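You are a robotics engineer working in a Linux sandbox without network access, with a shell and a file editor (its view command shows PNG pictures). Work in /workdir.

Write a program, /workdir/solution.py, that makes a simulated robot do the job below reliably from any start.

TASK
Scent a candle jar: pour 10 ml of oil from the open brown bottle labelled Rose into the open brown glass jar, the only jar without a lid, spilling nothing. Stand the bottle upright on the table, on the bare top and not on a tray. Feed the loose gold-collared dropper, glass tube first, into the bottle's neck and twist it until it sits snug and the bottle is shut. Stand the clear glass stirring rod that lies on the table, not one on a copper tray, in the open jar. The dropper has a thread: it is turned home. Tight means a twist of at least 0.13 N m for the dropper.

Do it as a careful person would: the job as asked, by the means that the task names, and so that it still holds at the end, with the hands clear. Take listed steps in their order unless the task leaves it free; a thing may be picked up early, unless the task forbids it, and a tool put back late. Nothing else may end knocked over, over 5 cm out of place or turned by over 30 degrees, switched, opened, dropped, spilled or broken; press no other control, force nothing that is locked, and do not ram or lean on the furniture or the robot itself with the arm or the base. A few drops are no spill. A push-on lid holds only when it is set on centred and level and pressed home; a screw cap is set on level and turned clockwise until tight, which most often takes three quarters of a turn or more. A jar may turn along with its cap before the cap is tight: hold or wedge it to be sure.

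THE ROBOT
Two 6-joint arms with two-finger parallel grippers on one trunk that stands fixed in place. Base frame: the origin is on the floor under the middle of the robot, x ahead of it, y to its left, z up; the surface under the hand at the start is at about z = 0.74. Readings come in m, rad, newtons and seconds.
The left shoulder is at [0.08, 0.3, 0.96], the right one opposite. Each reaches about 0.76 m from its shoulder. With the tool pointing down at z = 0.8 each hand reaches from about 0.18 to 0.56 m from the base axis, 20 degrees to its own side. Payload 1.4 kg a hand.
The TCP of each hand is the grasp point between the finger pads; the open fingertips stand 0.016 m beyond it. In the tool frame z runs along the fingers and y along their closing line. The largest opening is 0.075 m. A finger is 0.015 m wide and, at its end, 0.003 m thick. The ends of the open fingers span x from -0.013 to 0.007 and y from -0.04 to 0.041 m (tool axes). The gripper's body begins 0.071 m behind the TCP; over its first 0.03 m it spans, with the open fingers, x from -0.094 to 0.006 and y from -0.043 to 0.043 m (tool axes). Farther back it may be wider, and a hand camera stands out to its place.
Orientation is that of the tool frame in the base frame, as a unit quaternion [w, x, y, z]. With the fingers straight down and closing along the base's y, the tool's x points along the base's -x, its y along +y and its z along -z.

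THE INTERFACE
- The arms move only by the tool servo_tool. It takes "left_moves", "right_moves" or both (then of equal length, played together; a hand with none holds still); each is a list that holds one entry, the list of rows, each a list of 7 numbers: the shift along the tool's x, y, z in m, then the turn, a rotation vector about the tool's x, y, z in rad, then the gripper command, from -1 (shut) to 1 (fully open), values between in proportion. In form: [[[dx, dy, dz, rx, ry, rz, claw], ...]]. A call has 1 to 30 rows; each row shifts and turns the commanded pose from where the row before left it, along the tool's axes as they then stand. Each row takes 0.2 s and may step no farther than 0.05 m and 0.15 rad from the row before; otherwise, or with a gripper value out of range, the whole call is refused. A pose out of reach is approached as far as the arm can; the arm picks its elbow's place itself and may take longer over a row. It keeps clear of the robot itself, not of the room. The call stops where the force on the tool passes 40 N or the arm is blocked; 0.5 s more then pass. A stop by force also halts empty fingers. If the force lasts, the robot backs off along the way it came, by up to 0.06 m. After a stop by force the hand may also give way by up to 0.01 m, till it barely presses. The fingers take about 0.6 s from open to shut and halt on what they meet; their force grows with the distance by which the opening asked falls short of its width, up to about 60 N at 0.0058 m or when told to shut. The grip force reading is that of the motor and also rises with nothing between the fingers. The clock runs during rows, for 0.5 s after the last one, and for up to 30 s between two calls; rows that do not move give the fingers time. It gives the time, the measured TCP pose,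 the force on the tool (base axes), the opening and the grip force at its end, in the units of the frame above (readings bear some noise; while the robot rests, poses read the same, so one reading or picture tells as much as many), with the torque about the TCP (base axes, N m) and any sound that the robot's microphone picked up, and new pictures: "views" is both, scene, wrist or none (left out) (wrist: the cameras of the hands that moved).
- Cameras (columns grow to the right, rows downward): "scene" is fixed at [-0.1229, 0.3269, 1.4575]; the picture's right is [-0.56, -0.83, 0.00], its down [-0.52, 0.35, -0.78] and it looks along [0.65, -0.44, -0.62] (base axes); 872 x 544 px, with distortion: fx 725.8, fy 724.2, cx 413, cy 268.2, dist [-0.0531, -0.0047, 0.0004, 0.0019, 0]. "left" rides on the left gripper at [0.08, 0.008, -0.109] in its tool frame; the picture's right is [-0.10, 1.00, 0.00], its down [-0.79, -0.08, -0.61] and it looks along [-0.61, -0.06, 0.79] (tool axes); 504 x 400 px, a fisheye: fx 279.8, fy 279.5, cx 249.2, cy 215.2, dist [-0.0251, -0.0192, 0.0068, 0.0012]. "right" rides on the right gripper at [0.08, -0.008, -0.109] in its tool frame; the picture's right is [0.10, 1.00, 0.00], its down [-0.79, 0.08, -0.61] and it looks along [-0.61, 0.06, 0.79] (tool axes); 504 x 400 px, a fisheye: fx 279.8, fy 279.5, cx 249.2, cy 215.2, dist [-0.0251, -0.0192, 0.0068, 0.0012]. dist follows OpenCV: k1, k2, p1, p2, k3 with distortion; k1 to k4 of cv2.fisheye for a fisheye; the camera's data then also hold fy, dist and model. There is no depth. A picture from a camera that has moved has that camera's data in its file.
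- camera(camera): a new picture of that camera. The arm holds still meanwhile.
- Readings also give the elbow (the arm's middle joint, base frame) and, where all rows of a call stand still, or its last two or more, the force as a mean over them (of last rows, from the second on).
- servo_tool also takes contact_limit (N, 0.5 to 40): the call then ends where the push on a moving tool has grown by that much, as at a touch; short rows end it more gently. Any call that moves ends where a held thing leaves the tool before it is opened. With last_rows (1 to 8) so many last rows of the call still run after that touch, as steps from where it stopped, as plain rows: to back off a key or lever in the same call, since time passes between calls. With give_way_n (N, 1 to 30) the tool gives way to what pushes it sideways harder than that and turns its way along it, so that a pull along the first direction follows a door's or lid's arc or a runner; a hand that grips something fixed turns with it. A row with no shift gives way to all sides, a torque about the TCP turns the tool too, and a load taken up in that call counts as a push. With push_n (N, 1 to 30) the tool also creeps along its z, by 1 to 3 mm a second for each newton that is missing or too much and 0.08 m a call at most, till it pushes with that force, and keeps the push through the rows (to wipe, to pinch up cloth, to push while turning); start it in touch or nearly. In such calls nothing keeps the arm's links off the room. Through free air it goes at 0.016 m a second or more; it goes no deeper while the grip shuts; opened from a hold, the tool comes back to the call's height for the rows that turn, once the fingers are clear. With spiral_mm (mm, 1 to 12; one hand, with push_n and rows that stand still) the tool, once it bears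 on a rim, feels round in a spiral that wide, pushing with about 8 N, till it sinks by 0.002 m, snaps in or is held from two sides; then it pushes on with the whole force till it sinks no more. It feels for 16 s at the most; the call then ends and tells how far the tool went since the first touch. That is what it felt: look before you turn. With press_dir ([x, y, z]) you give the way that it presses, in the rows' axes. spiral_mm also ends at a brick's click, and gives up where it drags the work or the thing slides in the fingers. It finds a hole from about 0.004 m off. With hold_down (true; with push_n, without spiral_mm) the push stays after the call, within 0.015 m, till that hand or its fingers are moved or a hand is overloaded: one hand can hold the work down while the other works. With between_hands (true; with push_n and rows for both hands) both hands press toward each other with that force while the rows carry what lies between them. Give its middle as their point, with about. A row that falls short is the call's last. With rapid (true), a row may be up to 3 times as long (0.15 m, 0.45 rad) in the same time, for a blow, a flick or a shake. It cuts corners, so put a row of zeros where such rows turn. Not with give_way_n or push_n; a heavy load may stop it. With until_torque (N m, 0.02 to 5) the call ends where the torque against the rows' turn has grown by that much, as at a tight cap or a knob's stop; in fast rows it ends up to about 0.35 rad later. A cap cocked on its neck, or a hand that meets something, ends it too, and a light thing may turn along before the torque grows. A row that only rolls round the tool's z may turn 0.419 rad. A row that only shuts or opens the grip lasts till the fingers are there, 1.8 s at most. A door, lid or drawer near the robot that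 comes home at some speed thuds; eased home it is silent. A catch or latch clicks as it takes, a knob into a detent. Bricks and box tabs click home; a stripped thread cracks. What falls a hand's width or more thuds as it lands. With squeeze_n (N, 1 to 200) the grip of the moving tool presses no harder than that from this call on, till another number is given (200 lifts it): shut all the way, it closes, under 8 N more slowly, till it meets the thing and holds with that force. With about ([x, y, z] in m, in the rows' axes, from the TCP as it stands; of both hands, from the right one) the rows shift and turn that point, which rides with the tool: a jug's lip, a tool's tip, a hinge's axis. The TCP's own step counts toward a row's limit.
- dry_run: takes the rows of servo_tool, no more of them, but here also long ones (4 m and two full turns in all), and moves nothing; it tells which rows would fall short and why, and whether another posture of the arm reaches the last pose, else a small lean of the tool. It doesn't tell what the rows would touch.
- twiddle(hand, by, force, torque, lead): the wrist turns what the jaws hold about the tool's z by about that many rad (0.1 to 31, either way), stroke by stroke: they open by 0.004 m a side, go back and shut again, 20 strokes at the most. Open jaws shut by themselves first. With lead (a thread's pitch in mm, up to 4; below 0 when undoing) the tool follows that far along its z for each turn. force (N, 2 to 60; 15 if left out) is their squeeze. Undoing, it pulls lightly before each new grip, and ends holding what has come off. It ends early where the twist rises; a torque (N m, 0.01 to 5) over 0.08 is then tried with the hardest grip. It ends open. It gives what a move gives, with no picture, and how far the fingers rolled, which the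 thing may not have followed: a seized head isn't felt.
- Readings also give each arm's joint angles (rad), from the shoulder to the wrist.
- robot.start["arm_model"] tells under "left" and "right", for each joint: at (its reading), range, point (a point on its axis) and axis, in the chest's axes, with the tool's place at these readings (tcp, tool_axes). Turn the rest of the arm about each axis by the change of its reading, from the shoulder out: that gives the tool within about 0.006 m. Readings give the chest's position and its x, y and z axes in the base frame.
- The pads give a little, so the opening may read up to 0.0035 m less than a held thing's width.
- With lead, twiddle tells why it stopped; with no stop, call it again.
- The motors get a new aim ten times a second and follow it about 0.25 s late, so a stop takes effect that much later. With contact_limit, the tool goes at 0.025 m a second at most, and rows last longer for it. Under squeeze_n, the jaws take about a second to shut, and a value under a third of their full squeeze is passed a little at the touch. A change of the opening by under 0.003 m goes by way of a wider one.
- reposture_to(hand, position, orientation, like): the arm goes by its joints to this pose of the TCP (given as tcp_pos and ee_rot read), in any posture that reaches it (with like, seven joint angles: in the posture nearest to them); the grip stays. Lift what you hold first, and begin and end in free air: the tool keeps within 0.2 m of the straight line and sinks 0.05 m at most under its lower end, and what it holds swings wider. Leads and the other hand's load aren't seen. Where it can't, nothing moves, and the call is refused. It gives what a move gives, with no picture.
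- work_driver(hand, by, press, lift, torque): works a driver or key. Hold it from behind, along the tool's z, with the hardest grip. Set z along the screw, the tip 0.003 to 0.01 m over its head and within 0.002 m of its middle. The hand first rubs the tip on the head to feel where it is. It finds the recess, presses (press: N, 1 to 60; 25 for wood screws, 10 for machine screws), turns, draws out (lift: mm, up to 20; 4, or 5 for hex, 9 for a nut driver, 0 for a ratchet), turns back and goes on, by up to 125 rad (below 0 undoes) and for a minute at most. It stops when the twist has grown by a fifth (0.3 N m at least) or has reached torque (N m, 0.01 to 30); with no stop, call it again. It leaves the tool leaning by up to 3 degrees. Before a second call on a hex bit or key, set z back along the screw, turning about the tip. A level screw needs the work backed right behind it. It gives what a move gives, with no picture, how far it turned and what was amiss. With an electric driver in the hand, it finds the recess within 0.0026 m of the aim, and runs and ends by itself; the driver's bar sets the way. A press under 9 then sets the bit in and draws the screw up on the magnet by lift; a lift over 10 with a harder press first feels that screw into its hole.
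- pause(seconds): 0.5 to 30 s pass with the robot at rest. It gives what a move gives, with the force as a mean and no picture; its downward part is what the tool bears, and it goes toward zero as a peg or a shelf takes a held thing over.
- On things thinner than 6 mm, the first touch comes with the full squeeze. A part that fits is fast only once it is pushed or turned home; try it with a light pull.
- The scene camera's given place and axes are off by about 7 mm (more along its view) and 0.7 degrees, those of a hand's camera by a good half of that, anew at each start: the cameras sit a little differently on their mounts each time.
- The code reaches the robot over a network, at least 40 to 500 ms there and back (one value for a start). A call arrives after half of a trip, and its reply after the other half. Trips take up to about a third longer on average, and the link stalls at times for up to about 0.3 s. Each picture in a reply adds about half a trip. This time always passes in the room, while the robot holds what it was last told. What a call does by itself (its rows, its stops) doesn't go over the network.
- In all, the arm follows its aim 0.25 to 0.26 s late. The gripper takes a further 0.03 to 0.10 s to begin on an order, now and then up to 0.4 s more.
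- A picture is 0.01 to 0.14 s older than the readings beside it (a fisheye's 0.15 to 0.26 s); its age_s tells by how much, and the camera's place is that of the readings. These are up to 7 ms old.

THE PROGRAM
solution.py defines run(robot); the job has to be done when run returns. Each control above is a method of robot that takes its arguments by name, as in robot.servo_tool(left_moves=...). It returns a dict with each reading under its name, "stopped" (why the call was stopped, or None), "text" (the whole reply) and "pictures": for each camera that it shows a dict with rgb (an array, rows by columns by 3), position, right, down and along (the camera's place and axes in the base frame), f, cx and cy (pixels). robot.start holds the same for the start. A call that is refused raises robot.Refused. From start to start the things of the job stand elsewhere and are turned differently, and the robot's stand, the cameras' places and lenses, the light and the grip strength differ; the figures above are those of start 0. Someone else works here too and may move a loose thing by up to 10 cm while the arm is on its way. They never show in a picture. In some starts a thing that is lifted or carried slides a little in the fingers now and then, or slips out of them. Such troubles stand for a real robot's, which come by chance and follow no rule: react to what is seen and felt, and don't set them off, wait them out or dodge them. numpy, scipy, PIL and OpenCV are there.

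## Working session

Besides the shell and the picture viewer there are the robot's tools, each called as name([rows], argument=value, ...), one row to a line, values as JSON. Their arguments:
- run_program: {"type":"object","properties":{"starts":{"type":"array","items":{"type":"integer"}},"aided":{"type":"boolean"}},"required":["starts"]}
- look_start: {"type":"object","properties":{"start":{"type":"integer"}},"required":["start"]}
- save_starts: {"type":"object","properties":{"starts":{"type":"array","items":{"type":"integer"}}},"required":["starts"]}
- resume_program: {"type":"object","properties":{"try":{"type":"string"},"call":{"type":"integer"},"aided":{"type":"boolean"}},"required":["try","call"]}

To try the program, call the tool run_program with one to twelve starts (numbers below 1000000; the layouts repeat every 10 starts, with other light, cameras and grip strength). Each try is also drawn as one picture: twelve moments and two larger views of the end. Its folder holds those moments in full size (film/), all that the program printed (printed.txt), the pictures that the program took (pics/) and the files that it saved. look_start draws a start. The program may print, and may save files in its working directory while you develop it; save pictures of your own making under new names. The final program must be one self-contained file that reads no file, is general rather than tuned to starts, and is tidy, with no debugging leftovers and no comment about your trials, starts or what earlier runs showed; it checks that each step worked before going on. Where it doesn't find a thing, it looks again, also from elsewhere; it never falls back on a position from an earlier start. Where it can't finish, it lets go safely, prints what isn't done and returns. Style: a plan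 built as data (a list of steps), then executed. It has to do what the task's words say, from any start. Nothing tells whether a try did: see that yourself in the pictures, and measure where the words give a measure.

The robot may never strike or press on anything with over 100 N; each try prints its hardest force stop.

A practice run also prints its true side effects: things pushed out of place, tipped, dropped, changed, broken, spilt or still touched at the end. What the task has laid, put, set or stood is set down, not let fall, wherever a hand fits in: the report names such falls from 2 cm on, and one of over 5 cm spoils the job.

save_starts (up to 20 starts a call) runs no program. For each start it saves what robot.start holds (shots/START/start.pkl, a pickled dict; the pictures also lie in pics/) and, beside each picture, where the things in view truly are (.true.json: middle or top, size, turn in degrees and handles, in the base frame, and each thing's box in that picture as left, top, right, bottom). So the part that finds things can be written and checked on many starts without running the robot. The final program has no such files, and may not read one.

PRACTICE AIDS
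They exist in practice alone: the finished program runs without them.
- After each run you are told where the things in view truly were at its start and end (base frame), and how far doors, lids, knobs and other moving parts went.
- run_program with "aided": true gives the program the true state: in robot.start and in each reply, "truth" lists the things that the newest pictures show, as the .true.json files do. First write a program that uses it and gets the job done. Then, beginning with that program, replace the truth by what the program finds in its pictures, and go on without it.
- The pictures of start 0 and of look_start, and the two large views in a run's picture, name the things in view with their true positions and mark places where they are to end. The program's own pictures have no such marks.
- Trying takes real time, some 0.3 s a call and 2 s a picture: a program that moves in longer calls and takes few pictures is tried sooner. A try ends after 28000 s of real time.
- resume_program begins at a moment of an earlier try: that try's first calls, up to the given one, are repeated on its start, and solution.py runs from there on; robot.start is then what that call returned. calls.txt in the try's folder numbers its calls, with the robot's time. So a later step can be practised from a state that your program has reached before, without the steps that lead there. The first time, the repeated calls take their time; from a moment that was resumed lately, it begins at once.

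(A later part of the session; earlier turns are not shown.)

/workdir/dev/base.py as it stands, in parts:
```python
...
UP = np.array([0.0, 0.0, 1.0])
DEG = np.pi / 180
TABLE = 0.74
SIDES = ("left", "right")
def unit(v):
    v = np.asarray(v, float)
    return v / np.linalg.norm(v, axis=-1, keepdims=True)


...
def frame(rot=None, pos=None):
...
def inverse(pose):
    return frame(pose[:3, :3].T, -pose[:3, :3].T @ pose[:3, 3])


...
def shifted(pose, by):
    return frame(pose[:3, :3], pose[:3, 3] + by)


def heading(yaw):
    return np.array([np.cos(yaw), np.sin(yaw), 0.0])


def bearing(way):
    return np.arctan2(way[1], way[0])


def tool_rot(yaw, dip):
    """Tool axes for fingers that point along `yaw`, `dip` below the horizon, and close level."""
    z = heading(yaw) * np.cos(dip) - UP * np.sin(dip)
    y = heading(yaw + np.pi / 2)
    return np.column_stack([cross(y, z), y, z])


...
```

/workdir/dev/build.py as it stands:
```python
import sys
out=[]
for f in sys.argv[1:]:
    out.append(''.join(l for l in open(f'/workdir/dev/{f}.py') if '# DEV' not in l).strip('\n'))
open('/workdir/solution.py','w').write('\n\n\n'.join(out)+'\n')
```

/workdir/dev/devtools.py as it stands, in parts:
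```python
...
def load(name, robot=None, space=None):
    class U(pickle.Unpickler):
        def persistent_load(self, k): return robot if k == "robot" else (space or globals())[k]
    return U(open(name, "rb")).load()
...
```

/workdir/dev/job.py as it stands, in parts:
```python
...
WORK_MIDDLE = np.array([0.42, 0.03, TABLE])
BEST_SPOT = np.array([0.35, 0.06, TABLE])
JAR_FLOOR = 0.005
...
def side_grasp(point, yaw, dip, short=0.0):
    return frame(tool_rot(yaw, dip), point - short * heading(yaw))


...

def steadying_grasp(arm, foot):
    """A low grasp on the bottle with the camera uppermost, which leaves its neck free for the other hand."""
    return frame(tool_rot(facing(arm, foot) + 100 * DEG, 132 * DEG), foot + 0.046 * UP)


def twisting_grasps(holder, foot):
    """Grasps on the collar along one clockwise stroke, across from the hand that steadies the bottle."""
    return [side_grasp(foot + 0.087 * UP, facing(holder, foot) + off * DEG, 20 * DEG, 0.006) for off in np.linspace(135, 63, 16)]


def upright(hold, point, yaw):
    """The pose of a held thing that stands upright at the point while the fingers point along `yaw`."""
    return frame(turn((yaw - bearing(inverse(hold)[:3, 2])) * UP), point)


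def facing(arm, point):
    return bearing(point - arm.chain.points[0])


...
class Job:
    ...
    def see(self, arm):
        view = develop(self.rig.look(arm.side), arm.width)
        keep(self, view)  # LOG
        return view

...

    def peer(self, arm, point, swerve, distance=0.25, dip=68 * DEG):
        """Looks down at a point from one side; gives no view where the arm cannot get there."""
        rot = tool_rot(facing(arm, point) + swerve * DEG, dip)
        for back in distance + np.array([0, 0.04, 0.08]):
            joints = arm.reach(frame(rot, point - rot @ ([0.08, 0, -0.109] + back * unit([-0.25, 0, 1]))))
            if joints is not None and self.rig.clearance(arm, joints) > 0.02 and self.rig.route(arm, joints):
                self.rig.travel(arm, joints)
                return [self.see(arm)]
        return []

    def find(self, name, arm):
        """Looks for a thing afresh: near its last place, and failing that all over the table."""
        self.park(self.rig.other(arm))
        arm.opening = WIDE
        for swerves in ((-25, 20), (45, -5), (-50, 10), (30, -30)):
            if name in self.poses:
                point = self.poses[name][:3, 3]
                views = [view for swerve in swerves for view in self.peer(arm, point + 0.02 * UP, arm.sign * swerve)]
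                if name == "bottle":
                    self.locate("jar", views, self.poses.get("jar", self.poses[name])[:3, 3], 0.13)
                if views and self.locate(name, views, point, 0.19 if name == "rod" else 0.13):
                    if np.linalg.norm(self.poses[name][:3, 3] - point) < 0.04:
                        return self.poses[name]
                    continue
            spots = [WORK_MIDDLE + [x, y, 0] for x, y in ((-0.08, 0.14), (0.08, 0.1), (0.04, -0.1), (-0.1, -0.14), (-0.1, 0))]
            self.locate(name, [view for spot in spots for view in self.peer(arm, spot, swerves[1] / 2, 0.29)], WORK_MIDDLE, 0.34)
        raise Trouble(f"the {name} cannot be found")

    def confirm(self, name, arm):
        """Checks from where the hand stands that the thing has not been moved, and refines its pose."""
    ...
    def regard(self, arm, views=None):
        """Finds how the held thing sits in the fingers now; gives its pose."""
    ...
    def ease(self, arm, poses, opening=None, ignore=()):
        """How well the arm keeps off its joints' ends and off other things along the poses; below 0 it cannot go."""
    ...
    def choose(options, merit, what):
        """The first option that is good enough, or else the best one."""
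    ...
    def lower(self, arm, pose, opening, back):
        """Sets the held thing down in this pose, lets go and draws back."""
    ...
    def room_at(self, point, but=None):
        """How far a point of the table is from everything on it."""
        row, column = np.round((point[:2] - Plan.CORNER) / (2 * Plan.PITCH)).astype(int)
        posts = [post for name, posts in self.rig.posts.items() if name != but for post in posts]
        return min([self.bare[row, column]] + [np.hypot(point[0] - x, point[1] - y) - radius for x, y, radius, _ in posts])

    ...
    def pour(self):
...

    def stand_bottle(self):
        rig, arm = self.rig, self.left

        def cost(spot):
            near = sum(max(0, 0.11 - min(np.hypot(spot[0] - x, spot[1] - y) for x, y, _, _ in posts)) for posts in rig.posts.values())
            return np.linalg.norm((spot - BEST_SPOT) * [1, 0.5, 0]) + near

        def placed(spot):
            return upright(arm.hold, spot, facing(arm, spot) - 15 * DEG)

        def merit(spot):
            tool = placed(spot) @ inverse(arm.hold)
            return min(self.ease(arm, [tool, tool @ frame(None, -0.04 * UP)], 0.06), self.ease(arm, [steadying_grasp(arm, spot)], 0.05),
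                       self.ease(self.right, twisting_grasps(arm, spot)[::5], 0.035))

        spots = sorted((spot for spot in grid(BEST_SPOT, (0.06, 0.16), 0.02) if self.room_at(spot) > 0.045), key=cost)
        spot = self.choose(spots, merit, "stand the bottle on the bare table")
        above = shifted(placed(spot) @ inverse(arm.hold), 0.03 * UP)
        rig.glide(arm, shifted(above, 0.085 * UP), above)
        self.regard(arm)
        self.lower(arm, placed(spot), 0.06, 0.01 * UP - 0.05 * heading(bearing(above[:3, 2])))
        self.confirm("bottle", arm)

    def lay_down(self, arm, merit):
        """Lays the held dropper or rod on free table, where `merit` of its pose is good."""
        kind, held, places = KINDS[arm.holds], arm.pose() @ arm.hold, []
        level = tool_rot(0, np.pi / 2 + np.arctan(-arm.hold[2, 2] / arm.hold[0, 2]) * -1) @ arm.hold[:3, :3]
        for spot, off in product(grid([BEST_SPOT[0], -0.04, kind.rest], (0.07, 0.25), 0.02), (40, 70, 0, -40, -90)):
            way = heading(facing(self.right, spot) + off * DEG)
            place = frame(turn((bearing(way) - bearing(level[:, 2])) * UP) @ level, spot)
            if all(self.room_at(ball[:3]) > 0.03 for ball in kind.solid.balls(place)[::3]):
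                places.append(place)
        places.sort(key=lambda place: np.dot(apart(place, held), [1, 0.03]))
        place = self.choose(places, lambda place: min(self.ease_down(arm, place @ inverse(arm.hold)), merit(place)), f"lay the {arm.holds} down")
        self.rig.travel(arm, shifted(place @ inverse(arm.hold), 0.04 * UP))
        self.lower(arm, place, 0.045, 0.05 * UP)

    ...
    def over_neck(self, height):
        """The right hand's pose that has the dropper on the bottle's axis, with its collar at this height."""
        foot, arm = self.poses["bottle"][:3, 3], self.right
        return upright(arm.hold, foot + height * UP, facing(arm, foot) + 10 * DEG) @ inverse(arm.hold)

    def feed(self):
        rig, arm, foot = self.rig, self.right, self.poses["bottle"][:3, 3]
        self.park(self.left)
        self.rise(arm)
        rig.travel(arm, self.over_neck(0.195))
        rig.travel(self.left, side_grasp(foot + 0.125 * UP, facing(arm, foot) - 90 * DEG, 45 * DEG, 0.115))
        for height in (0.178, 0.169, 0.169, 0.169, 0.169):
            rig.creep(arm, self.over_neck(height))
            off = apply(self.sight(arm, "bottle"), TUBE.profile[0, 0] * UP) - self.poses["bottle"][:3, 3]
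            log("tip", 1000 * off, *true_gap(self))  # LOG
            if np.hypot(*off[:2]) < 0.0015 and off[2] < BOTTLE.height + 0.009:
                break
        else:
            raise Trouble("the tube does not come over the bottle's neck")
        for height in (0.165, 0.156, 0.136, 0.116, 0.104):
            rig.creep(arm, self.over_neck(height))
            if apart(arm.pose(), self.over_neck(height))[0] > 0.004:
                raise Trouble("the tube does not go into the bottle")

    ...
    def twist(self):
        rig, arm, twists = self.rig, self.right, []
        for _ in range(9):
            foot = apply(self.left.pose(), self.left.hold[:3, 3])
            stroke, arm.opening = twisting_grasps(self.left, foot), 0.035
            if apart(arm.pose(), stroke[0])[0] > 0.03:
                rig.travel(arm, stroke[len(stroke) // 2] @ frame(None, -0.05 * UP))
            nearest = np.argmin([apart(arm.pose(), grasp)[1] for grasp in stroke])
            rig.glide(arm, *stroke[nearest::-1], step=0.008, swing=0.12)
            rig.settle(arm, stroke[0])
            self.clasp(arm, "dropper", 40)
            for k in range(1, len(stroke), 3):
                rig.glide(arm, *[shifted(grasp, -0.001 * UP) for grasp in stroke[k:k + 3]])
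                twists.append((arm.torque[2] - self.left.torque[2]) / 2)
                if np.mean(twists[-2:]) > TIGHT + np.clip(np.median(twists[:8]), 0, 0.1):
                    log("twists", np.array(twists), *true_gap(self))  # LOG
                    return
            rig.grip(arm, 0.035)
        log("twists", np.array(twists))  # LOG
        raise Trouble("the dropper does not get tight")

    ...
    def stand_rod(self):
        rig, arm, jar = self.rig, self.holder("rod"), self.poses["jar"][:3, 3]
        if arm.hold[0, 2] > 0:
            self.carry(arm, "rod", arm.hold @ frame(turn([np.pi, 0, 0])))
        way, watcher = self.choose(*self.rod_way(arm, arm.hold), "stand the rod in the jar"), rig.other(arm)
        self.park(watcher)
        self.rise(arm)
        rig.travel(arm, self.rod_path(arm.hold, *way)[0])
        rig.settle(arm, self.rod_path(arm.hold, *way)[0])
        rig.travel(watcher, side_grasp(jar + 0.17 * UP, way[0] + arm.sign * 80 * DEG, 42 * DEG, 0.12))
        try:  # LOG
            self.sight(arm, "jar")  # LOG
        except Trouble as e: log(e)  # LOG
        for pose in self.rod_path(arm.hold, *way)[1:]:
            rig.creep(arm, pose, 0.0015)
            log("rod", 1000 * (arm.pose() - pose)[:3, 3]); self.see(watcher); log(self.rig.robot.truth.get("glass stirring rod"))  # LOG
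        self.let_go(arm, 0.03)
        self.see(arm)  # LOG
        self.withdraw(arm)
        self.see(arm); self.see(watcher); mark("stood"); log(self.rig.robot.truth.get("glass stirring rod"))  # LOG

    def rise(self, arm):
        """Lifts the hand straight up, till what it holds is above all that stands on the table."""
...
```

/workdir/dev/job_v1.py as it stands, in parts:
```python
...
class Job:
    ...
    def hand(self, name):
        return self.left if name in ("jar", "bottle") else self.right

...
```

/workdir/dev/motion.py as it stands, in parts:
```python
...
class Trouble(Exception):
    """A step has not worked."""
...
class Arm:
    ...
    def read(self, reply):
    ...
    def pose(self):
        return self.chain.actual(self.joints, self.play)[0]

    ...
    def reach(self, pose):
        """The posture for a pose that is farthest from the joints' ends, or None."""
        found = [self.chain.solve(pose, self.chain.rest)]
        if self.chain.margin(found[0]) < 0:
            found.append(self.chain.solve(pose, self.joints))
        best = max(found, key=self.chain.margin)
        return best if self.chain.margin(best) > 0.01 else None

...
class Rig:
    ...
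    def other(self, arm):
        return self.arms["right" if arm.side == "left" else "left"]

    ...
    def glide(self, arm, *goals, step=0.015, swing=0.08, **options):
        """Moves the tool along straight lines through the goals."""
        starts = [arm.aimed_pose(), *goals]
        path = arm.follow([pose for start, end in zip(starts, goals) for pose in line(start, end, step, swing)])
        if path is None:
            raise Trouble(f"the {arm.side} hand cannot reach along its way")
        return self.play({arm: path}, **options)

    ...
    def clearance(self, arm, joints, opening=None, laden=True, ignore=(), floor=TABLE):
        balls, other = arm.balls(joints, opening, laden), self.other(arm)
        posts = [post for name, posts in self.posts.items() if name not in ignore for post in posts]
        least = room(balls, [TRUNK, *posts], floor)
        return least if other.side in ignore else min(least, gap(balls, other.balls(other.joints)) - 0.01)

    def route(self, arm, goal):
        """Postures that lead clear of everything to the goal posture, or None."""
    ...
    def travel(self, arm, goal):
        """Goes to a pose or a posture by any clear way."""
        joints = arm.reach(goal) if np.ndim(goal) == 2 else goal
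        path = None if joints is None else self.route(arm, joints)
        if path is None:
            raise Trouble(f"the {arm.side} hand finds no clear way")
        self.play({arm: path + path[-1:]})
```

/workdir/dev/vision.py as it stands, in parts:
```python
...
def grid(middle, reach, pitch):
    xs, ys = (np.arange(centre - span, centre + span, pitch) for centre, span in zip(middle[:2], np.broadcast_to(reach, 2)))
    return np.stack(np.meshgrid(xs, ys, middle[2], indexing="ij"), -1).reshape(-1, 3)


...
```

run_program(starts=[0,2,5], aided=true)

```text
start 0: the program ran to its end; ended at 163 s after 75 calls; force stops 0; side effects: none; picture: runs/018_start0/film.png
truly, at the start (base frame, m): dropper bottle middle [0.465, 0.13, 0.787], turned -90.0 degrees; candle jar middle [0.548, 0.095, 0.785], turned -50.0 degrees; white table top [0.53, 0.0, 0.74], turned -90.0 degrees; glass stirring rod middle [0.32, -0.029, 0.744], turned -119.0 degrees; scent wheel chart middle [0.468, 0.358, 0.74], its own corners [[0.531, 0.421, 0.74], [0.405, 0.421, 0.74], [0.405, 0.295, 0.74], [0.531, 0.295, 0.74]], 100% lying open; scent wheel chart middle [0.475, -0.367, 0.74], its own corners [[0.413, -0.303, 0.74], [0.411, -0.429, 0.741], [0.537, -0.431, 0.74], [0.539, -0.305, 0.74]], 100% lying open; fragrance sheet middle [0.539, -0.231, 0.74], its own corners [[0.645, -0.287, 0.74], [0.644, -0.173, 0.74], [0.432, -0.175, 0.74], [0.433, -0.289, 0.74]], 100% lying open; pen middle [0.545, -0.448, 0.744], turned -4.0 degrees; fragrance sheet middle [0.51, 0.489, 0.74], its own corners [[0.617, 0.434, 0.74], [0.615, 0.548, 0.74], [0.403, 0.545, 0.74], [0.405, 0.431, 0.741]], 100% lying open; pen middle [0.553, -0.484, 0.744], turned 1.0 degrees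; dropper middle [0.354, 0.06, 0.751], turned -90.0 degrees; copper tray middle [0.533, 0.095, 0.747], turned -89.0 degrees; instruction card middle [0.54, -0.09, 0.74], turned -91.0 degrees; pen middle [0.561, -0.52, 0.744], turned 6.0 degrees; wooden wick holder middle [0.529, 0.051, 0.743], turned 1.0 degrees; round-headed scent strip middle [0.595, 0.078, 0.751], turned 43.0 degrees
truly, at the end (base frame, m): dropper bottle middle [0.376, 0.115, 0.785], turned -76.0 degrees; candle jar middle [0.548, 0.095, 0.785], turned -50.0 degrees; white table top [0.53, 0.0, 0.74], turned -90.0 degrees; glass stirring rod middle [0.32, -0.029, 0.744], turned -119.0 degrees; dropper middle [0.354, 0.06, 0.751], turned -90.0 degrees; probe thermometer middle [0.532, 0.004, 0.749], turned 2.0 degrees; scent wheel chart middle [0.468, 0.358, 0.74], its own corners [[0.531, 0.421, 0.74], [0.405, 0.421, 0.74], [0.405, 0.295, 0.74], [0.531, 0.295, 0.74]], 100% lying open; wooden wick holder middle [0.529, 0.051, 0.743], turned 1.0 degrees; copper tray middle [0.533, 0.095, 0.747], turned -89.0 degrees; fragrance sheet middle [0.51, 0.489, 0.74], its own corners [[0.617, 0.434, 0.74], [0.615, 0.548, 0.74], [0.403, 0.545, 0.74], [0.405, 0.431, 0.741]], 100% lying open; instruction card middle [0.54, -0.09, 0.74], turned -91.0 degrees; round-headed scent strip middle [0.594, 0.078, 0.751], turned 43.0 degrees; instruction card middle [0.525, 0.625, 0.74], turned -88.0 degrees; fragrance sheet middle [0.539, -0.231, 0.74], its own corners [[0.645, -0.287, 0.74], [0.644, -0.173, 0.74], [0.432, -0.175, 0.74], [0.433, -0.289, 0.74]], 100% lying open; probe thermometer middle [0.521, 0.736, 0.749], turned -1.0 degrees
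truly, parts that move: ink pad's lid turns from 0 (shut) to 180 (open) degrees: 180 at the start, 180 to 180 on the way, 180 at the end; power button slides from 0 (shut) to 1 (open) mm: -0 at the start, -0 to -0 on the way, -0 at the end; unit button slides from 0 (shut) to 1 (open) mm: -0 at the start, -0 to -0 on the way, -0 at the end; hold button slides from 0 (shut) to 1 (open) mm: -0 at the start, -0 to -0 on the way, -0 at the end; kitchen scale tare button slides from 0 (shut) to 2 (open) mm: -0 at the start, -0 to -0 on the way, -0 at the end
EXC Trouble('there is no way to grasp the dropper')

start 2: the program ran to its end; ended at 184 s after 91 calls; force stops 0; side effects: none; picture: runs/018_start2/film.png
truly, at the start (base frame, m): dropper bottle middle [0.515, 0.23, 0.787], turned -90.0 degrees; candle jar middle [0.598, 0.195, 0.785], turned -50.0 degrees; white table top [0.58, 0.1, 0.74], turned -90.0 degrees; glass stirring rod middle [0.372, -0.031, 0.744], turned -111.0 degrees; dropper middle [0.404, 0.16, 0.751], turned -90.0 degrees; scent wheel chart middle [0.525, -0.267, 0.74], its own corners [[0.463, -0.203, 0.74], [0.461, -0.329, 0.741], [0.587, -0.331, 0.74], [0.589, -0.205, 0.74]], 100% lying open; pen middle [0.595, -0.348, 0.744], turned -4.0 degrees; scent wheel chart middle [0.518, 0.458, 0.74], its own corners [[0.581, 0.521, 0.74], [0.455, 0.521, 0.74], [0.455, 0.395, 0.74], [0.581, 0.395, 0.74]], 100% lying open; unit button middle [0.497, 0.106, 0.758], slid to -0.0 (shut 0.0, open 0.001); power button middle [0.487, 0.101, 0.758], slid to -0.0 (shut 0.0, open 0.001); copper tray middle [0.583, 0.195, 0.747], turned -89.0 degrees; pen middle [0.603, -0.384, 0.744], turned 1.0 degrees; hold button middle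 [0.497, 0.096, 0.758], slid to -0.0 (shut 0.0, open 0.001); probe thermometer middle [0.582, 0.104, 0.749], turned 2.0 degrees; wooden wick holder middle [0.579, 0.151, 0.743], turned 1.0 degrees; pen middle [0.611, -0.42, 0.744], turned 6.0 degrees
truly, at the end (base frame, m): dropper bottle middle [0.385, 0.093, 0.785], turned -48.0 degrees; candle jar middle [0.598, 0.195, 0.785], turned -50.0 degrees; white table top [0.58, 0.1, 0.74], turned -90.0 degrees; glass stirring rod middle [0.372, -0.031, 0.744], turned -111.0 degrees; dropper middle [0.404, 0.16, 0.751], turned -90.0 degrees; power button middle [0.487, 0.101, 0.758], slid to -0.0 (shut 0.0, open 0.001); unit button middle [0.497, 0.106, 0.758], slid to -0.0 (shut 0.0, open 0.001); hold button middle [0.497, 0.096, 0.758], slid to -0.0 (shut 0.0, open 0.001); probe thermometer middle [0.582, 0.104, 0.749], turned 2.0 degrees; wooden wick holder middle [0.579, 0.151, 0.743], turned 1.0 degrees; copper tray middle [0.583, 0.195, 0.747], turned -89.0 degrees; scent wheel chart middle [0.518, 0.458, 0.74], its own corners [[0.581, 0.521, 0.74], [0.455, 0.521, 0.74], [0.455, 0.395, 0.74], [0.581, 0.395, 0.74]], 100% lying open; instruction card middle [0.59, 0.01, 0.74], turned -91.0 degrees; round-headed scent strip middle [0.644, 0.178, 0.751], turned 43.0 degrees; round-headed scent strip middle [0.645, 0.179, 0.75], turned 46.0 degrees; round-headed scent strip middle [0.645, 0.175, 0.75], turned 41.0 degrees
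truly, parts that move: unit button slides from 0 (shut) to 1 (open) mm: -0 at the start, -0 to -0 on the way, -0 at the end; power button slides from 0 (shut) to 1 (open) mm: -0 at the start, -0 to -0 on the way, -0 at the end; hold button slides from 0 (shut) to 1 (open) mm: -0 at the start, -0 to -0 on the way, -0 at the end; kitchen scale tare button slides from 0 (shut) to 2 (open) mm: -0 at the start, -0 to -0 on the way, -0 at the end
EXC Trouble('there is no way to grasp the dropper')

start 5: the program ran to its end; ended at 282 s after 157 calls; force stops 0; side effects: drop rose is still touched; drop rose/cap is still touched; picture: runs/018_start5/film.png
truly, at the start (base frame, m): dropper bottle middle [0.467, 0.117, 0.787], turned 78.0 degrees; candle jar middle [0.548, 0.095, 0.785], turned -50.0 degrees; white table top [0.53, 0.0, 0.74], turned -90.0 degrees; glass stirring rod middle [0.307, -0.096, 0.744], turned 90.0 degrees; scent wheel chart middle [0.468, 0.358, 0.74], its own corners [[0.531, 0.421, 0.74], [0.405, 0.421, 0.74], [0.405, 0.295, 0.74], [0.531, 0.295, 0.74]], 100% lying open; scent wheel chart middle [0.475, -0.367, 0.74], its own corners [[0.413, -0.303, 0.74], [0.411, -0.429, 0.741], [0.537, -0.431, 0.74], [0.539, -0.305, 0.74]], 100% lying open; fragrance sheet middle [0.539, -0.231, 0.74], its own corners [[0.645, -0.287, 0.74], [0.644, -0.173, 0.74], [0.432, -0.175, 0.74], [0.433, -0.289, 0.74]], 100% lying open; pen middle [0.545, -0.448, 0.744], turned -4.0 degrees; fragrance sheet middle [0.51, 0.489, 0.74], its own corners [[0.617, 0.434, 0.74], [0.615, 0.548, 0.74], [0.403, 0.545, 0.74], [0.405, 0.431, 0.741]], 100% lying open; pen middle [0.553, -0.484, 0.744], turned 1.0 degrees; dropper middle [0.354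, 0.06, 0.751], turned -90.0 degrees; copper tray middle [0.533, 0.095, 0.747], turned -89.0 degrees; instruction card middle [0.54, -0.09, 0.74], turned -91.0 degrees; pen middle [0.561, -0.52, 0.744], turned 6.0 degrees; wooden wick holder middle [0.529, 0.051, 0.743], turned 1.0 degrees; ink pad middle [0.679, -0.387, 0.745], turned -90.0 degrees
truly, at the end (base frame, m): dropper bottle middle [0.377, 0.123, 0.785], turned 93.0 degrees; candle jar middle [0.548, 0.095, 0.785], turned -50.0 degrees; white table top [0.53, 0.0, 0.74], turned -90.0 degrees; glass stirring rod middle [0.307, -0.096, 0.744], turned 90.0 degrees; dropper middle [0.377, 0.123, 0.805], turned 132.0 degrees; unit button middle [0.447, 0.006, 0.758], slid to -0.0 (shut 0.0, open 0.001); power button middle [0.437, 0.001, 0.758], slid to -0.0 (shut 0.0, open 0.001); hold button middle [0.447, -0.004, 0.758], slid to -0.0 (shut 0.0, open 0.001); probe thermometer middle [0.532, 0.004, 0.749], turned 2.0 degrees; copper tray middle [0.533, 0.095, 0.747], turned -89.0 degrees; wooden wick holder middle [0.529, 0.051, 0.743], turned 1.0 degrees; round-headed scent strip middle [0.594, 0.078, 0.751], turned 43.0 degrees; round-headed scent strip middle [0.595, 0.079, 0.75], turned 46.0 degrees; round-headed scent strip middle [0.596, 0.075, 0.75], turned 41.0 degrees; scent wheel chart middle [0.468, 0.358, 0.74], its own corners [[0.531, 0.421, 0.74], [0.405, 0.421, 0.74], [0.405, 0.295, 0.74], [0.531, 0.295, 0.74]], 100% lying open; instruction card middle [0.54, -0.09, 0.74], turned -91.0 degrees
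truly, parts that move: ink pad's lid turns from 0 (shut) to 180 (open) degrees: 180 at the start, 180 to 180 on the way, 180 at the end; unit button slides from 0 (shut) to 1 (open) mm: -0 at the start, -0 to -0 on the way, -0 at the end; hold button slides from 0 (shut) to 1 (open) mm: -0 at the start, -0 to -0 on the way, -0 at the end; power button slides from 0 (shut) to 1 (open) mm: -0 at the start, -0 to -0 on the way, -0 at the end
EXC Trouble('a move was stopped: stopped in row 3 (right hand): it sank and bears again, or is held from two sides; the commanded pose is now the measured one')
```

```bash
cd /workdir/dev; sed -i 's/if not {"contact_limit", "until_torque"} \& set(options):/if "spiral_mm" not in options:/' motion.py; grep -v CHECKP ../runs/018_start5/log.txt | cut -c1-170 | head -60; cat > a11.py <<'E'
from vt import *
import job; job.log=lambda *a:None
J=load('/workdir/runs/018_start0/pour.ck',space=globals()); L,R=J.left,J.right
J.rig.posts={}
print('y:   ',' '.join('%9.2f'%y for y in np.arange(-0.12,0.31,0.06)))
for x in np.arange(0.26,0.47,0.04):
    row=[]
    for y in np.arange(-0.12,0.31,0.06):
        spot=np.array([x,y,TABLE]); best=(-1,0)
        for yaw in np.arange(40,131,10)*DEG:
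            h=J.ease(L,[frame(tool_rot(yaw,132*DEG),spot+0.046*UP)],0.05)
            if h<=best[0]: continue
            t=J.ease(R,[side_grasp(spot+0.087*UP,yaw+o*DEG,20*DEG,0.006) for o in (35,10,-15,-37)],0.035)
            best=max(best,(min(h,t),yaw/DEG))
        row.append('%4.1f@%3d '%best)
    print('%.2f '%x,' '.join(row))
E
OMP_NUM_THREADS=1 python3 a11.py
```

```text
[20/-1] locate jar [0.541 0.087 0.742] [-0.    -0.001  1.   ] 0.7481 0.7266
[20/-1] locate bottle [0.46  0.111 0.742] [0. 0. 1.] 0.7534 0.6531
[20/-1] locate dropper [0.323 0.057 0.75 ] [-1.     0.025 -0.002] 0.9818 0.8501
[20/-1] locate rod [ 0.296 -0.099  0.745] [0.029 1.    0.004] 0.4126 0.8078
[24/1] locate jar [0.541 0.087 0.742] [ 0. -0.  1.] 0.7495 0.716
[24/1] locate bottle [0.46  0.111 0.742] [-0.001  0.     1.   ] 0.7068 0.6584
[24/1] choose grasp the bottle 0.8535 -1.047
[26/2] confirm bottle [ 1.1 -2.4 -0.3] 0.7581
[30/3] confirm bottle [-0.51   0.79   0.051] 0.9478
[31/3] picked bottle 0.0313 [36.4  0.  24.7]
[33/4] regard bottle 0.9922 [ 0.922 -0.05  -1.083] [ 0.818 -0.116 -1.133]
[33/4] choose tip the bottle over the jar 1 (-0.9407 -0.8727)
[39/5] regard bottle 0.9764 [ 0.312  0.209 -0.376] [-0.306 -0.119  0.418]
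[40/6] confirm jar [ 0.697 -0.369 -0.181] 0.85
[44/6] tilt 91.62 91.7
[49/7] regard bottle 0.9683 [ 0.07  -0.075 -0.105] [-0.038  0.049  0.052]
[50/8] confirm jar [ 0.103 -0.723 -0.065] 0.8529
[55/8] tilt 93.21 93.34
[60/9] regard bottle 0.9764 [-0.069  0.036  0.037] [ 0.015 -0.011 -0.021]
[61/10] confirm jar [ 0.234 -1.18   0.218] 0.8603
[61/10] choose stand the bottle on the bare table 0.8094 [0.37 0.12 0.74]
[63/11] regard bottle 0.9764 [-0.387 -0.29   0.638] [ 0.469  0.227 -0.637]
[72/12] confirm bottle [ 2.  -1.2 -0.3] 0.8934
[77/14] locate dropper [0.325 0.058 0.75 ] [-0.999  0.041 -0.034] 1 0.9013
[77/14] choose grasp the dropper 0.09196 (<<run_path>.Arm object at 0x7f6fb2a6cf50> 1 0.2618)
[79/15] confirm dropper [-0.837  0.951 -0.04 ] 0.8247
[83/16] confirm dropper [-0.252  0.101 -0.039] 0.9167
[84/16] picked dropper 0.0202 [0.2 0.  8. ]
[86/17] regard dropper 0.8938 [ 0.176  0.49  -0.458] [ 0.273  0.067 -0.745]
[86/17] choose lay the dropper down 0.8708 [[-0.339  0.941  0.   ] [ 0.36  -0.05   0.75 ]]
[100/19] locate dropper [ 0.36  -0.053  0.75 ] [-0.336  0.942  0.016] 0.9915 0.9452
[100/19] choose grasp the dropper 0.8724 (<<run_path>.Arm object at 0x7f6fb2a6cf50> 1 0.3491)
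[102/20] confirm dropper [-0.534  1.065 -0.028] 0.891
[107/21] confirm dropper [-0.018  0.981 -0.034] 0.8782
[108/21] picked dropper 0.0191 [0.4 0.  8.2]
[110/22] regard dropper 0.8142 [ 0.993  0.337 -1.093] [ 0.098  0.286 -0.188]
[119/24] sight bottle [-2.7  2.4  0.9] 0.8819
[119/24] regard dropper 0.8052 [ 0.553 -0.056  0.383] [-2.7  0.2  6. ]
[119/24] tip [ -0.9 -11.7 101.2] TRUE [  2.  -6. 174.] 7 134 B 0 93
[125/26] sight bottle [ 0.662 -0.855 -0.066] 0.9041
[125/26] regard dropper 0.7932 [-0.704  0.117 -1.095] [ 0.078  0.114 -0.199]
[125/26] tip [-1.  -0.1 92.8] TRUE [ -1.   0. 165.] 0 134 B 0 93
[157/26]    stopped stopped in row 3 (right hand): it sank and bears again, or is held from two sides; the commanded pose is now the measured one
[157/26]    note ['the right tool went since the first touch: [-0.0029, -0.002, -0.0125]', 'stopped in row 3 (right hand): it sank and bears again, or is held from two si
Traceback (most recent call last):
  File "solution.py", line 1517, in run
    try: main(robot)
         ~~~~^^^^^^^
  File "solution.py", line 1527, in main
    getattr(J, step)(); checkpoint(rig, J, step)
    ~~~~~~~~~~~~~~~~^^
  File "solution.py", line 1354, in seat
    rig.play({arm: [arm.aim] * 3}, push_n=5, spiral_mm=spiral, press_dir=down)
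    ~~~~~~~~^^^^^^^^^^^^^^^^^^^^^^^^^^^^^^^^^^^^^^^^^^^^^^^^^^^^^^^^^^^^^^^^^^
  File "solution.py", line 542, in play
    raise Trouble(f"a move was stopped: {stopped}")
<run_path>.Trouble: a move was stopped: stopped in row 3 (right hand): it sank and bears again, or is held from two sides; the commanded pose is now the measured oneTraceback (most recent call last):
  File "/workdir/dev/a11.py", line 3, in <module>
    J=load('/workdir/runs/018_start0/pour.ck',space=globals()); L,R=J.left,J.right
                                                                    ^^^^^^
AttributeError: 'tuple' object has no attribute 'left'
```

```bash
cd /workdir/dev; sed -i "s/space=globals()); L,R/space=globals())[1]; L,R/" a11.py; time OMP_NUM_THREADS=1 python3 a11.py
```

```text
y:        -0.12     -0.06      0.00      0.06      0.12      0.18      0.24      0.30
0.26  -1.0@ 59  -1.0@ 59  -1.0@  0  -1.0@  0  -1.0@  0   0.1@100   0.1@100  -1.0@119 
0.30  -1.0@ 59  -0.9@ 70  -0.9@ 70   0.1@ 80   0.7@ 90   1.0@ 90   1.0@ 90   1.0@ 90 
0.34   0.1@ 59   0.5@ 59   0.9@ 70   1.0@ 70   1.0@ 70   1.0@ 70   1.0@ 70   1.0@ 59 
0.38   0.5@ 59   0.8@ 59   1.0@ 50   1.0@ 50   1.0@ 50   1.0@ 59   1.0@ 59   1.0@ 70 
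0.42   0.8@ 59   1.0@ 59   1.0@ 59   1.0@ 59   1.0@ 59   1.0@ 59   1.0@ 70   0.2@ 59 
0.46  -1.0@ 70   0.9@ 59   1.0@ 59   1.0@ 59   1.0@ 70   1.0@ 70   0.8@ 70  -1.0@119 
real	0m5.561s
user	0m5.436s
sys	0m0.124s
```

```bash
cd /workdir/dev; python3 - <<'E'
s=open('job.py').read()
a=s.index("def steadying_grasp("); b=s.index("def upright(")
s=s[:a]+'''def across(foot):
    """The way that the right hand's fingers point when both hands work on the bottle, clear of the trunk."""
    return np.interp(foot[0], [0.3, 0.36], [90, 70]) * DEG


def steadying_grasp(foot):
    """A low grasp on the bottle with the camera uppermost, which leaves its neck free for the other hand."""
    return frame(tool_rot(across(foot), 132 * DEG), foot + 0.046 * UP)


def twisting_grasps(foot):
    """Grasps on the collar along one clockwise stroke."""
    return [side_grasp(foot + 0.087 * UP, across(foot) + off * DEG, 20 * DEG, 0.006) for off in np.linspace(35, -37, 16)]


'''+s[b:]
s=s.replace("steadying_grasp(arm, ","steadying_grasp(").replace("twisting_grasps(self.left, ","twisting_grasps(")
s=s.replace("facing(arm, foot) + 10 * DEG) @","across(foot)) @").replace("facing(arm, foot) - 90 * DEG, 45","across(foot) - 105 * DEG, 45")
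a=s.index("    def stand_bottle("); b=s.index("    def lay_down(")
s=s[:a]+'''    def bottle_spot(self):
        """A bare spot of the table where both hands can work on the bottle, and the yaw to set it down with."""
        arm, posts = self.left, self.rig.posts.values()

        def cost(spot):
            near = sum(max(0, 0.115 - min(np.hypot(spot[0] - x, spot[1] - y) for x, y, _, _ in thing)) for thing in posts)
            return np.linalg.norm((spot - BEST_SPOT) * [1, 0.5, 0]) + 3 * near

        def merit(option):
            spot, tool = option[0], upright(arm.hold, *option) @ inverse(arm.hold)
            return min(self.ease(arm, [shifted(tool, 0.11 * UP), tool, tool @ frame(None, -0.05 * UP)], 0.06),
                       self.ease(arm, [steadying_grasp(spot)], 0.055), self.ease(self.right, twisting_grasps(spot)[::5], 0.035))

        spots = sorted((spot for spot in grid(BEST_SPOT, (0.08, 0.2), 0.02) if self.room_at(spot) > 0.045), key=cost)
        return self.choose([(spot, facing(arm, spot) - off * DEG) for spot in spots for off in (15, 50)], merit, "stand the bottle on bare table")

    def stand_bottle(self):
        arm, (spot, yaw) = self.left, self.bottle_spot()
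        above = upright(arm.hold, spot + 0.03 * UP, yaw) @ inverse(arm.hold)
        self.rise(arm)
        self.rig.glide(arm, shifted(above, 0.08 * UP), above)
        self.regard(arm)
        self.lower(arm, upright(arm.hold, spot, yaw), 0.06, 0.025 * UP - 0.045 * heading(yaw))
        self.confirm("bottle", arm)

'''+s[b:]
s=s.replace("BEST_SPOT = np.array([0.35, 0.06, TABLE])","BEST_SPOT = np.array([0.37, 0.12, TABLE])")
s=s.replace("grid([BEST_SPOT[0], -0.04, kind.rest]","grid([0.35, -0.04, kind.rest]")
open('job.py','w').write(s)
E
cat > a11.py <<'E'
from vt import *
import job; job.log=lambda *a:print(a)
for n in (0,2,5):
    J=load(f'/workdir/runs/018_start{n}/pour.ck',space=globals())[1]; L,R=J.left,J.right
    t=time.time(); J.bottle_spot(); print(time.time()-t)
J.rig.posts={}
for x in np.arange(0.30,0.47,0.04):
    print('%.2f'%x,[[round(J.ease(L,[side_grasp(np.array([x,y,TABLE+0.125]),across([x])-o*DEG,45*DEG,0.115)]),1) for o in (90,105,125)] for y in np.arange(0,0.31,0.06)])
E
OMP_NUM_THREADS=1 python3 a11.py
```

```text
('choose', 'stand the bottle on bare table', 0.7670667467895523, (array([0.37, 0.24, 0.74]), np.float64(-1.0642202919979968)))
0.7288269996643066
('choose', 'stand the bottle on bare table', 0.9044819846477045, (array([0.33, 0.26, 0.74]), np.float64(-1.0201053780195466)))
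1.2526063919067383
('choose', 'stand the bottle on bare table', 0.8707618788326679, (array([0.39, 0.22, 0.74]), np.float64(-1.110431189092402)))
0.5393660068511963
0.30 [[-0.0, -0.1, -0.0], [-0.0, -0.1, -0.0], [-0.0, -0.0, -0.0], [-0.0, -0.0, -0.0], [-0.0, -0.0, -0.0], [-0.0, -0.0, -0.0]]
0.34 [[-0.0, -0.0, -0.0], [-0.0, -0.0, -0.0], [-0.0, -0.0, -0.0], [-0.0, -0.0, 0.0], [-0.0, -0.0, 0.1], [-0.0, -0.0, 0.1]]
0.38 [[-0.0, -0.0, 1.0], [-0.0, -0.0, 1.0], [-0.0, -0.0, 1.0], [-0.0, 0.0, 1.0], [-0.0, 0.0, 1.0], [-0.0, 0.1, 1.0]]
0.42 [[0.1, 1.0, 1.0], [0.1, 1.0, 1.0], [0.1, 1.0, 1.0], [0.1, 1.0, 1.0], [0.2, 1.0, 1.0], [0.3, 1.0, 1.0]]
0.46 [[1.0, 1.0, 1.0], [1.0, 1.0, 1.0], [1.0, 1.0, 1.0], [1.0, 1.0, 1.0], [1.0, 1.0, 1.0], [1.0, 1.0, 1.0]]
```

```bash
cd /workdir/dev; python3 - <<'E'
s=open('job.py').read()
a=s.index("    def peer("); b=s.index("    def find(")
s=s[:a]+'''    def visit(self, arm, poses):
        """Goes to the first of the poses that the arm can get to; tells whether there was one."""
        for joints in map(arm.reach, poses):
            if joints is not None and self.rig.clearance(arm, joints) > 0.015 and self.rig.route(arm, joints):
                self.rig.travel(arm, joints)
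                return True
        return False

    def peer(self, arm, point, swerve, distance=0.25, dip=68 * DEG):
        """Looks down at a point from one side; gives no view where the arm cannot get there."""
        rot = tool_rot(facing(arm, point) + swerve * DEG, dip)
        poses = [frame(rot, point - rot @ ([0.08, 0, -0.109] + (distance + more) * unit([-0.25, 0, 1]))) for more in (0, 0.04, 0.08)]
        return [self.see(arm)] if self.visit(arm, poses) else []

    def watch(self, arm, point):
        """Brings the other hand's camera to see this hand's work from the side."""
        yaws = bearing(arm.pose()[:3, 2]) + arm.sign * np.array([105, 90, 120, 75, 135, 60]) * DEG
        if not self.visit(self.rig.other(arm), [side_grasp(point, yaw, dip * DEG, 0.115) for yaw in yaws for dip in (45, 55)]):
            raise Trouble("there is no place to watch from")

'''+s[b:]
s=s.replace("rig.travel(self.left, side_grasp(foot + 0.125 * UP, across(foot) - 105 * DEG, 45 * DEG, 0.115))","self.watch(arm, foot + 0.125 * UP)")
s=s.replace("rig.travel(watcher, side_grasp(jar + 0.17 * UP, way[0] + arm.sign * 80 * DEG, 42 * DEG, 0.12))","self.watch(arm, jar + 0.16 * UP)")
open('job.py','w').write(s)
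E
cat > a11.py <<'E'
from vt import *
import job; job.log=lambda *a:print(a)
J=load(f'/workdir/runs/018_start5/pour.ck',space=globals())[1]; L,R=J.left,J.right
J.rig.posts={}; L.burden=np.zeros((0,4)); print(L.chain.low,L.chain.high)
for x in np.arange(0.30,0.40,0.04):
  for y in (0.1,0.26):
    for o in (105,):
        q=L.reach(side_grasp(np.array([x,y,TABLE+0.125]),across([x])-o*DEG,45*DEG,0.115)); print(x,y,q,None if q is None else J.rig.clearance(L,q,ignore=SIDES))
E
OMP_NUM_THREADS=1 python3 a11.py; python3 build.py base survey motion vision job devtools x e7
```

```text
[-2.5831 -1.5359  0.0349 -1.5359  0.0349 -2.0595] [3.0194 2.0595 3.0543 1.5359 3.1067 2.0595]
0.3 0.1 [ 1.2309 -0.4917  2.7598  0.3818  2.1921  0.8689] 0.003203723761554072
0.3 0.26 [-0.2667 -1.3961  2.9358  0.8951  1.2107 -0.3315] 0.0036039272076368208
0.33999999999999997 0.1 [ 0.7563 -0.5996  2.8527  0.1319  1.7587  0.2481] 0.0036278319638195673
0.33999999999999997 0.26 [-0.5055 -0.7263  2.8439  0.5261  0.9342 -0.7678] 0.0036287327323474457
0.37999999999999995 0.1 [ 0.4685 -0.411   2.7786 -0.0003  1.4745 -0.0412] 0.0037043139637078573
0.37999999999999995 0.26 [-0.4676 -0.3708  2.6943  0.3711  0.8975 -0.8547] 0.004731150138837275
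```

run_program(starts=[0,2], aided=true)

```text
start 0: the program ran to its end; ended at 483 s after 286 calls; force stops 0; side effects: none; picture: runs/019_start0/film.png
truly, at the start (base frame, m): dropper bottle middle [0.465, 0.13, 0.787], turned -90.0 degrees; candle jar middle [0.548, 0.095, 0.785], turned -50.0 degrees; white table top [0.53, 0.0, 0.74], turned -90.0 degrees; glass stirring rod middle [0.32, -0.029, 0.744], turned -119.0 degrees; scent wheel chart middle [0.468, 0.358, 0.74], its own corners [[0.531, 0.421, 0.74], [0.405, 0.421, 0.74], [0.405, 0.295, 0.74], [0.531, 0.295, 0.74]], 100% lying open; scent wheel chart middle [0.475, -0.367, 0.74], its own corners [[0.413, -0.303, 0.74], [0.411, -0.429, 0.741], [0.537, -0.431, 0.74], [0.539, -0.305, 0.74]], 100% lying open; fragrance sheet middle [0.539, -0.231, 0.74], its own corners [[0.645, -0.287, 0.74], [0.644, -0.173, 0.74], [0.432, -0.175, 0.74], [0.433, -0.289, 0.74]], 100% lying open; pen middle [0.545, -0.448, 0.744], turned -4.0 degrees; fragrance sheet middle [0.51, 0.489, 0.74], its own corners [[0.617, 0.434, 0.74], [0.615, 0.548, 0.74], [0.403, 0.545, 0.74], [0.405, 0.431, 0.741]], 100% lying open; pen middle [0.553, -0.484, 0.744], turned 1.0 degrees; dropper middle [0.354, 0.06, 0.751], turned -90.0 degrees; copper tray middle [0.533, 0.095, 0.747], turned -89.0 degrees; instruction card middle [0.54, -0.09, 0.74], turned -91.0 degrees; pen middle [0.561, -0.52, 0.744], turned 6.0 degrees; wooden wick holder middle [0.529, 0.051, 0.743], turned 1.0 degrees; round-headed scent strip middle [0.595, 0.078, 0.751], turned 43.0 degrees
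truly, at the end (base frame, m): candle jar middle [0.549, 0.094, 0.785], turned -50.0 degrees; white table top [0.53, 0.0, 0.74], turned -90.0 degrees; glass stirring rod middle [0.566, 0.085, 0.808], turned 157.0 degrees; scent wheel chart middle [0.475, -0.367, 0.74], its own corners [[0.413, -0.303, 0.74], [0.411, -0.429, 0.741], [0.537, -0.431, 0.74], [0.539, -0.305, 0.74]], 100% lying open; fragrance sheet middle [0.51, 0.489, 0.74], its own corners [[0.617, 0.434, 0.74], [0.615, 0.548, 0.74], [0.403, 0.545, 0.74], [0.405, 0.431, 0.741]], 100% lying open; pen middle [0.545, -0.448, 0.744], turned -4.0 degrees; pen middle [0.553, -0.484, 0.744], turned 1.0 degrees; pen middle [0.561, -0.52, 0.744], turned 6.0 degrees; fragrance sheet middle [0.539, -0.231, 0.74], its own corners [[0.645, -0.287, 0.74], [0.644, -0.173, 0.74], [0.432, -0.175, 0.74], [0.433, -0.289, 0.74]], 100% lying open; kitchen scale tare button middle [0.474, -0.715, 0.759], slid to -0.0 (shut 0.0, open 0.002); kitchen scale middle [0.56, -0.66, 0.749], turned -90.0 degrees; ink pad middle [0.679, -0.387, 0.745], turned -90.0 degrees; rubber stamp middle [0.69, -0.48, 0.779], turned -90.0 degrees; copper tray middle [0.533, 0.095, 0.747], turned -89.0 degrees; instruction card middle [0.54, -0.09, 0.74], turned -91.0 degrees
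truly, parts that move: ink pad's lid turns from 0 (shut) to 180 (open) degrees: 180 at the start, 180 to 180 on the way, 180 at the end; power button slides from 0 (shut) to 1 (open) mm: -0 at the start, -0 to -0 on the way, -0 at the end; unit button slides from 0 (shut) to 1 (open) mm: -0 at the start, -0 to -0 on the way, -0 at the end; hold button slides from 0 (shut) to 1 (open) mm: -0 at the start, -0 to -0 on the way, -0 at the end; kitchen scale tare button slides from 0 (shut) to 2 (open) mm: -0 at the start, -0 to -0 on the way, -0 at the end

start 2: the program ran to its end; ended at 189 s after 96 calls; force stops 0; side effects: none; picture: runs/019_start2/film.png
truly, at the start (base frame, m): dropper bottle middle [0.515, 0.23, 0.787], turned -90.0 degrees; candle jar middle [0.598, 0.195, 0.785], turned -50.0 degrees; white table top [0.58, 0.1, 0.74], turned -90.0 degrees; glass stirring rod middle [0.372, -0.031, 0.744], turned -111.0 degrees; dropper middle [0.404, 0.16, 0.751], turned -90.0 degrees; scent wheel chart middle [0.525, -0.267, 0.74], its own corners [[0.463, -0.203, 0.74], [0.461, -0.329, 0.741], [0.587, -0.331, 0.74], [0.589, -0.205, 0.74]], 100% lying open; pen middle [0.595, -0.348, 0.744], turned -4.0 degrees; scent wheel chart middle [0.518, 0.458, 0.74], its own corners [[0.581, 0.521, 0.74], [0.455, 0.521, 0.74], [0.455, 0.395, 0.74], [0.581, 0.395, 0.74]], 100% lying open; unit button middle [0.497, 0.106, 0.758], slid to -0.0 (shut 0.0, open 0.001); power button middle [0.487, 0.101, 0.758], slid to -0.0 (shut 0.0, open 0.001); copper tray middle [0.583, 0.195, 0.747], turned -89.0 degrees; pen middle [0.603, -0.384, 0.744], turned 1.0 degrees; hold button middle [0.497, 0.096, 0.758], slid to -0.0 (shut 0.0, open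 0.001); probe thermometer middle [0.582, 0.104, 0.749], turned 2.0 degrees; wooden wick holder middle [0.579, 0.151, 0.743], turned 1.0 degrees; pen middle [0.611, -0.42, 0.744], turned 6.0 degrees
truly, at the end (base frame, m): dropper bottle middle [0.327, 0.252, 0.785], turned -60.0 degrees; candle jar middle [0.598, 0.195, 0.785], turned -50.0 degrees; white table top [0.58, 0.1, 0.74], turned -90.0 degrees; glass stirring rod middle [0.372, -0.031, 0.744], turned -111.0 degrees; dropper middle [0.404, 0.16, 0.751], turned -90.0 degrees; power button middle [0.487, 0.101, 0.758], slid to -0.0 (shut 0.0, open 0.001); unit button middle [0.497, 0.106, 0.758], slid to -0.0 (shut 0.0, open 0.001); hold button middle [0.497, 0.096, 0.758], slid to -0.0 (shut 0.0, open 0.001); probe thermometer middle [0.582, 0.104, 0.749], turned 2.0 degrees; wooden wick holder middle [0.579, 0.151, 0.743], turned 1.0 degrees; copper tray middle [0.583, 0.195, 0.747], turned -89.0 degrees; instruction card middle [0.59, 0.01, 0.74], turned -91.0 degrees; round-headed scent strip middle [0.644, 0.178, 0.751], turned 43.0 degrees; round-headed scent strip middle [0.645, 0.179, 0.75], turned 46.0 degrees; round-headed scent strip middle [0.645, 0.175, 0.75], turned 41.0 degrees; scent wheel chart middle [0.518, 0.458, 0.74], its own corners [[0.581, 0.521, 0.74], [0.455, 0.521, 0.74], [0.455, 0.395, 0.74], [0.581, 0.395, 0.74]], 100% lying open
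truly, parts that move: unit button slides from 0 (shut) to 1 (open) mm: -0 at the start, -0 to -0 on the way, -0 at the end; power button slides from 0 (shut) to 1 (open) mm: -0 at the start, -0 to -0 on the way, -0 at the end; hold button slides from 0 (shut) to 1 (open) mm: -0 at the start, -0 to -0 on the way, -0 at the end; kitchen scale tare button slides from 0 (shut) to 2 (open) mm: -0 at the start, -0 to -0 on the way, -0 at the end
EXC Trouble('the dropper is not where it was')
```

```bash
cd /workdir; for n in 0 2; do sed -n '/CHECKPOINT take_dropper/,$p' runs/019_start$n/log.txt | cut -c1-250; echo; done
```

```text
[112/22] CHECKPOINT take_dropper
[121/24] sight bottle [-1.5  1.5 -0.7] 0.892
[121/24] regard dropper 0.7079 [-1.253 -0.167 -0.75 ] [-2.1  0.4  4.7]
[121/24] tip [ -2.3  -8.7 108.5] TRUE [ -2.  -5. 181.] 6 -177 B 0 -92
[127/26] sight bottle [-0.008 -0.003 -0.61 ] 0.7984
[127/26] regard dropper 0.7228 [-0.029  0.067  0.251] [-0.25   0.037  0.632]
[127/26] tip [-3.1 -0.3 95.9] TRUE [ -4.   0. 168.] 1 -177 B 0 -92
[133/28] sight bottle [-0.157  0.128 -0.352] 0.7852
[133/28] regard dropper 0.7041 [ 0.114  0.099 -0.021] [ 0.076  0.125 -0.195]
[133/28] tip [-1.7 -2.9 92. ] TRUE [ -2.  -3. 164.] 1 -178 B 0 -92
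[139/30] sight bottle [ 0.098 -0.332  0.235] 0.8488
[139/30] regard dropper 0.7164 [-0.636 -0.216 -0.861] [ 0.143 -0.248 -0.358]
[139/30] tip [ 0.3 -0.5 97.4] TRUE [  0.  -1. 169.] 0 -178 B 0 -92
[157/30] CHECKPOINT feed
[164/30] CHECKPOINT steady_bottle
[169/30]    stopped stopped in row 3 (right hand): it sank and bears again, or is held from two sides; the commanded pose is now the measured one
[169/30]    note ['the right tool went since the first touch: [0.0011, 0.0005, -0.0123]', 'stopped in row 3 (right hand): it sank and bears again, or is held from two sides; the commanded pose is now the measured one']
[170/31] collar 0.083 [ 2.   4.7 -1.4] TRUE [ 0.  1. 85.] 0 -178 B 0 -92
[172/31] CHECKPOINT seat
[235/31] twists [0.065 0.1   0.055 0.055 0.04  0.055 0.09  0.07  0.065 0.075 0.075 0.1   0.085 0.07  0.065 0.075 0.035 0.07  0.075 0.09  0.08  0.095 0.075 0.095 0.185 0.31  0.2   0.545] TRUE [-1.  1. 83.] 3 180 B 3 -94
[235/31] CHECKPOINT twist
[238/32] collar 0.082 [ 0.3   -0.893 -1.062] TRUE [ 0.  0. 83.] 3 -179 B 3 -93
[241/33] confirm bottle [-0.2  2.9 -0.1] 0.459
[241/33] CHECKPOINT check_bottle
[246/35] locate rod [ 0.316 -0.025  0.746] [ 0.485  0.875 -0.003] 0.6052 0.9432
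[246/35] choose grasp the rod 1 (<<run_path>.Arm object at 0x7f59d444d7f0> 1 0.2094)
[249/36] confirm rod [ 0.879 -1.264  0.07 ] 0.7011
[254/37] confirm rod [0.579 1.4   0.077] 0.4534
[255/37] picked rod 0.007 [45.3  0.3 20.7]
[257/38] CHECKPOINT take_rod
[257/38] choose stand the rod in the jar 0.8054 (-0.3941 0)
[263/40] sight jar [-2.   0.3 -0.3] 0.7815
[263/40] regard rod 0.849 [ 1.6 -0.1  1.2] [ 0.5  0.1 -2.9]
[267/40] rod [-1.6 -0.1 -3.3]
[268/41] {'name': 'glass stirring rod', 'centre': [0.546, 0.093, 0.856], 'size': [0.124, 0.008, 0.008], 'yaw': 179.0, 'tilt': 90, 'foot_top_z': [0.794, 0.918]}
[271/41] rod [-0.478  0.019  0.738]
[272/42] {'name': 'glass stirring rod', 'centre': [0.548, 0.093, 0.818], 'size': [0.124, 0.008, 0.008], 'yaw': -9.0, 'tilt': 90, 'foot_top_z': [0.756, 0.88]}
[276/42] rod [ 0.247 -0.666  1.293]
[277/43] {'name': 'glass stirring rod', 'centre': [0.566, 0.085, 0.808], 'size': [0.124, 0.008, 0.008], 'yaw': 157.0, 'tilt': 74, 'foot_top_z': [0.747, 0.868]}
[284/46] {'name': 'glass stirring rod', 'centre': [0.566, 0.085, 0.808], 'size': [0.124, 0.008, 0.008], 'yaw': 157.0, 'tilt': 74, 'foot_top_z': [0.747, 0.868]}
[284/46] CHECKPOINT stand_rod
[286/46] CHECKPOINT clear_hands
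```

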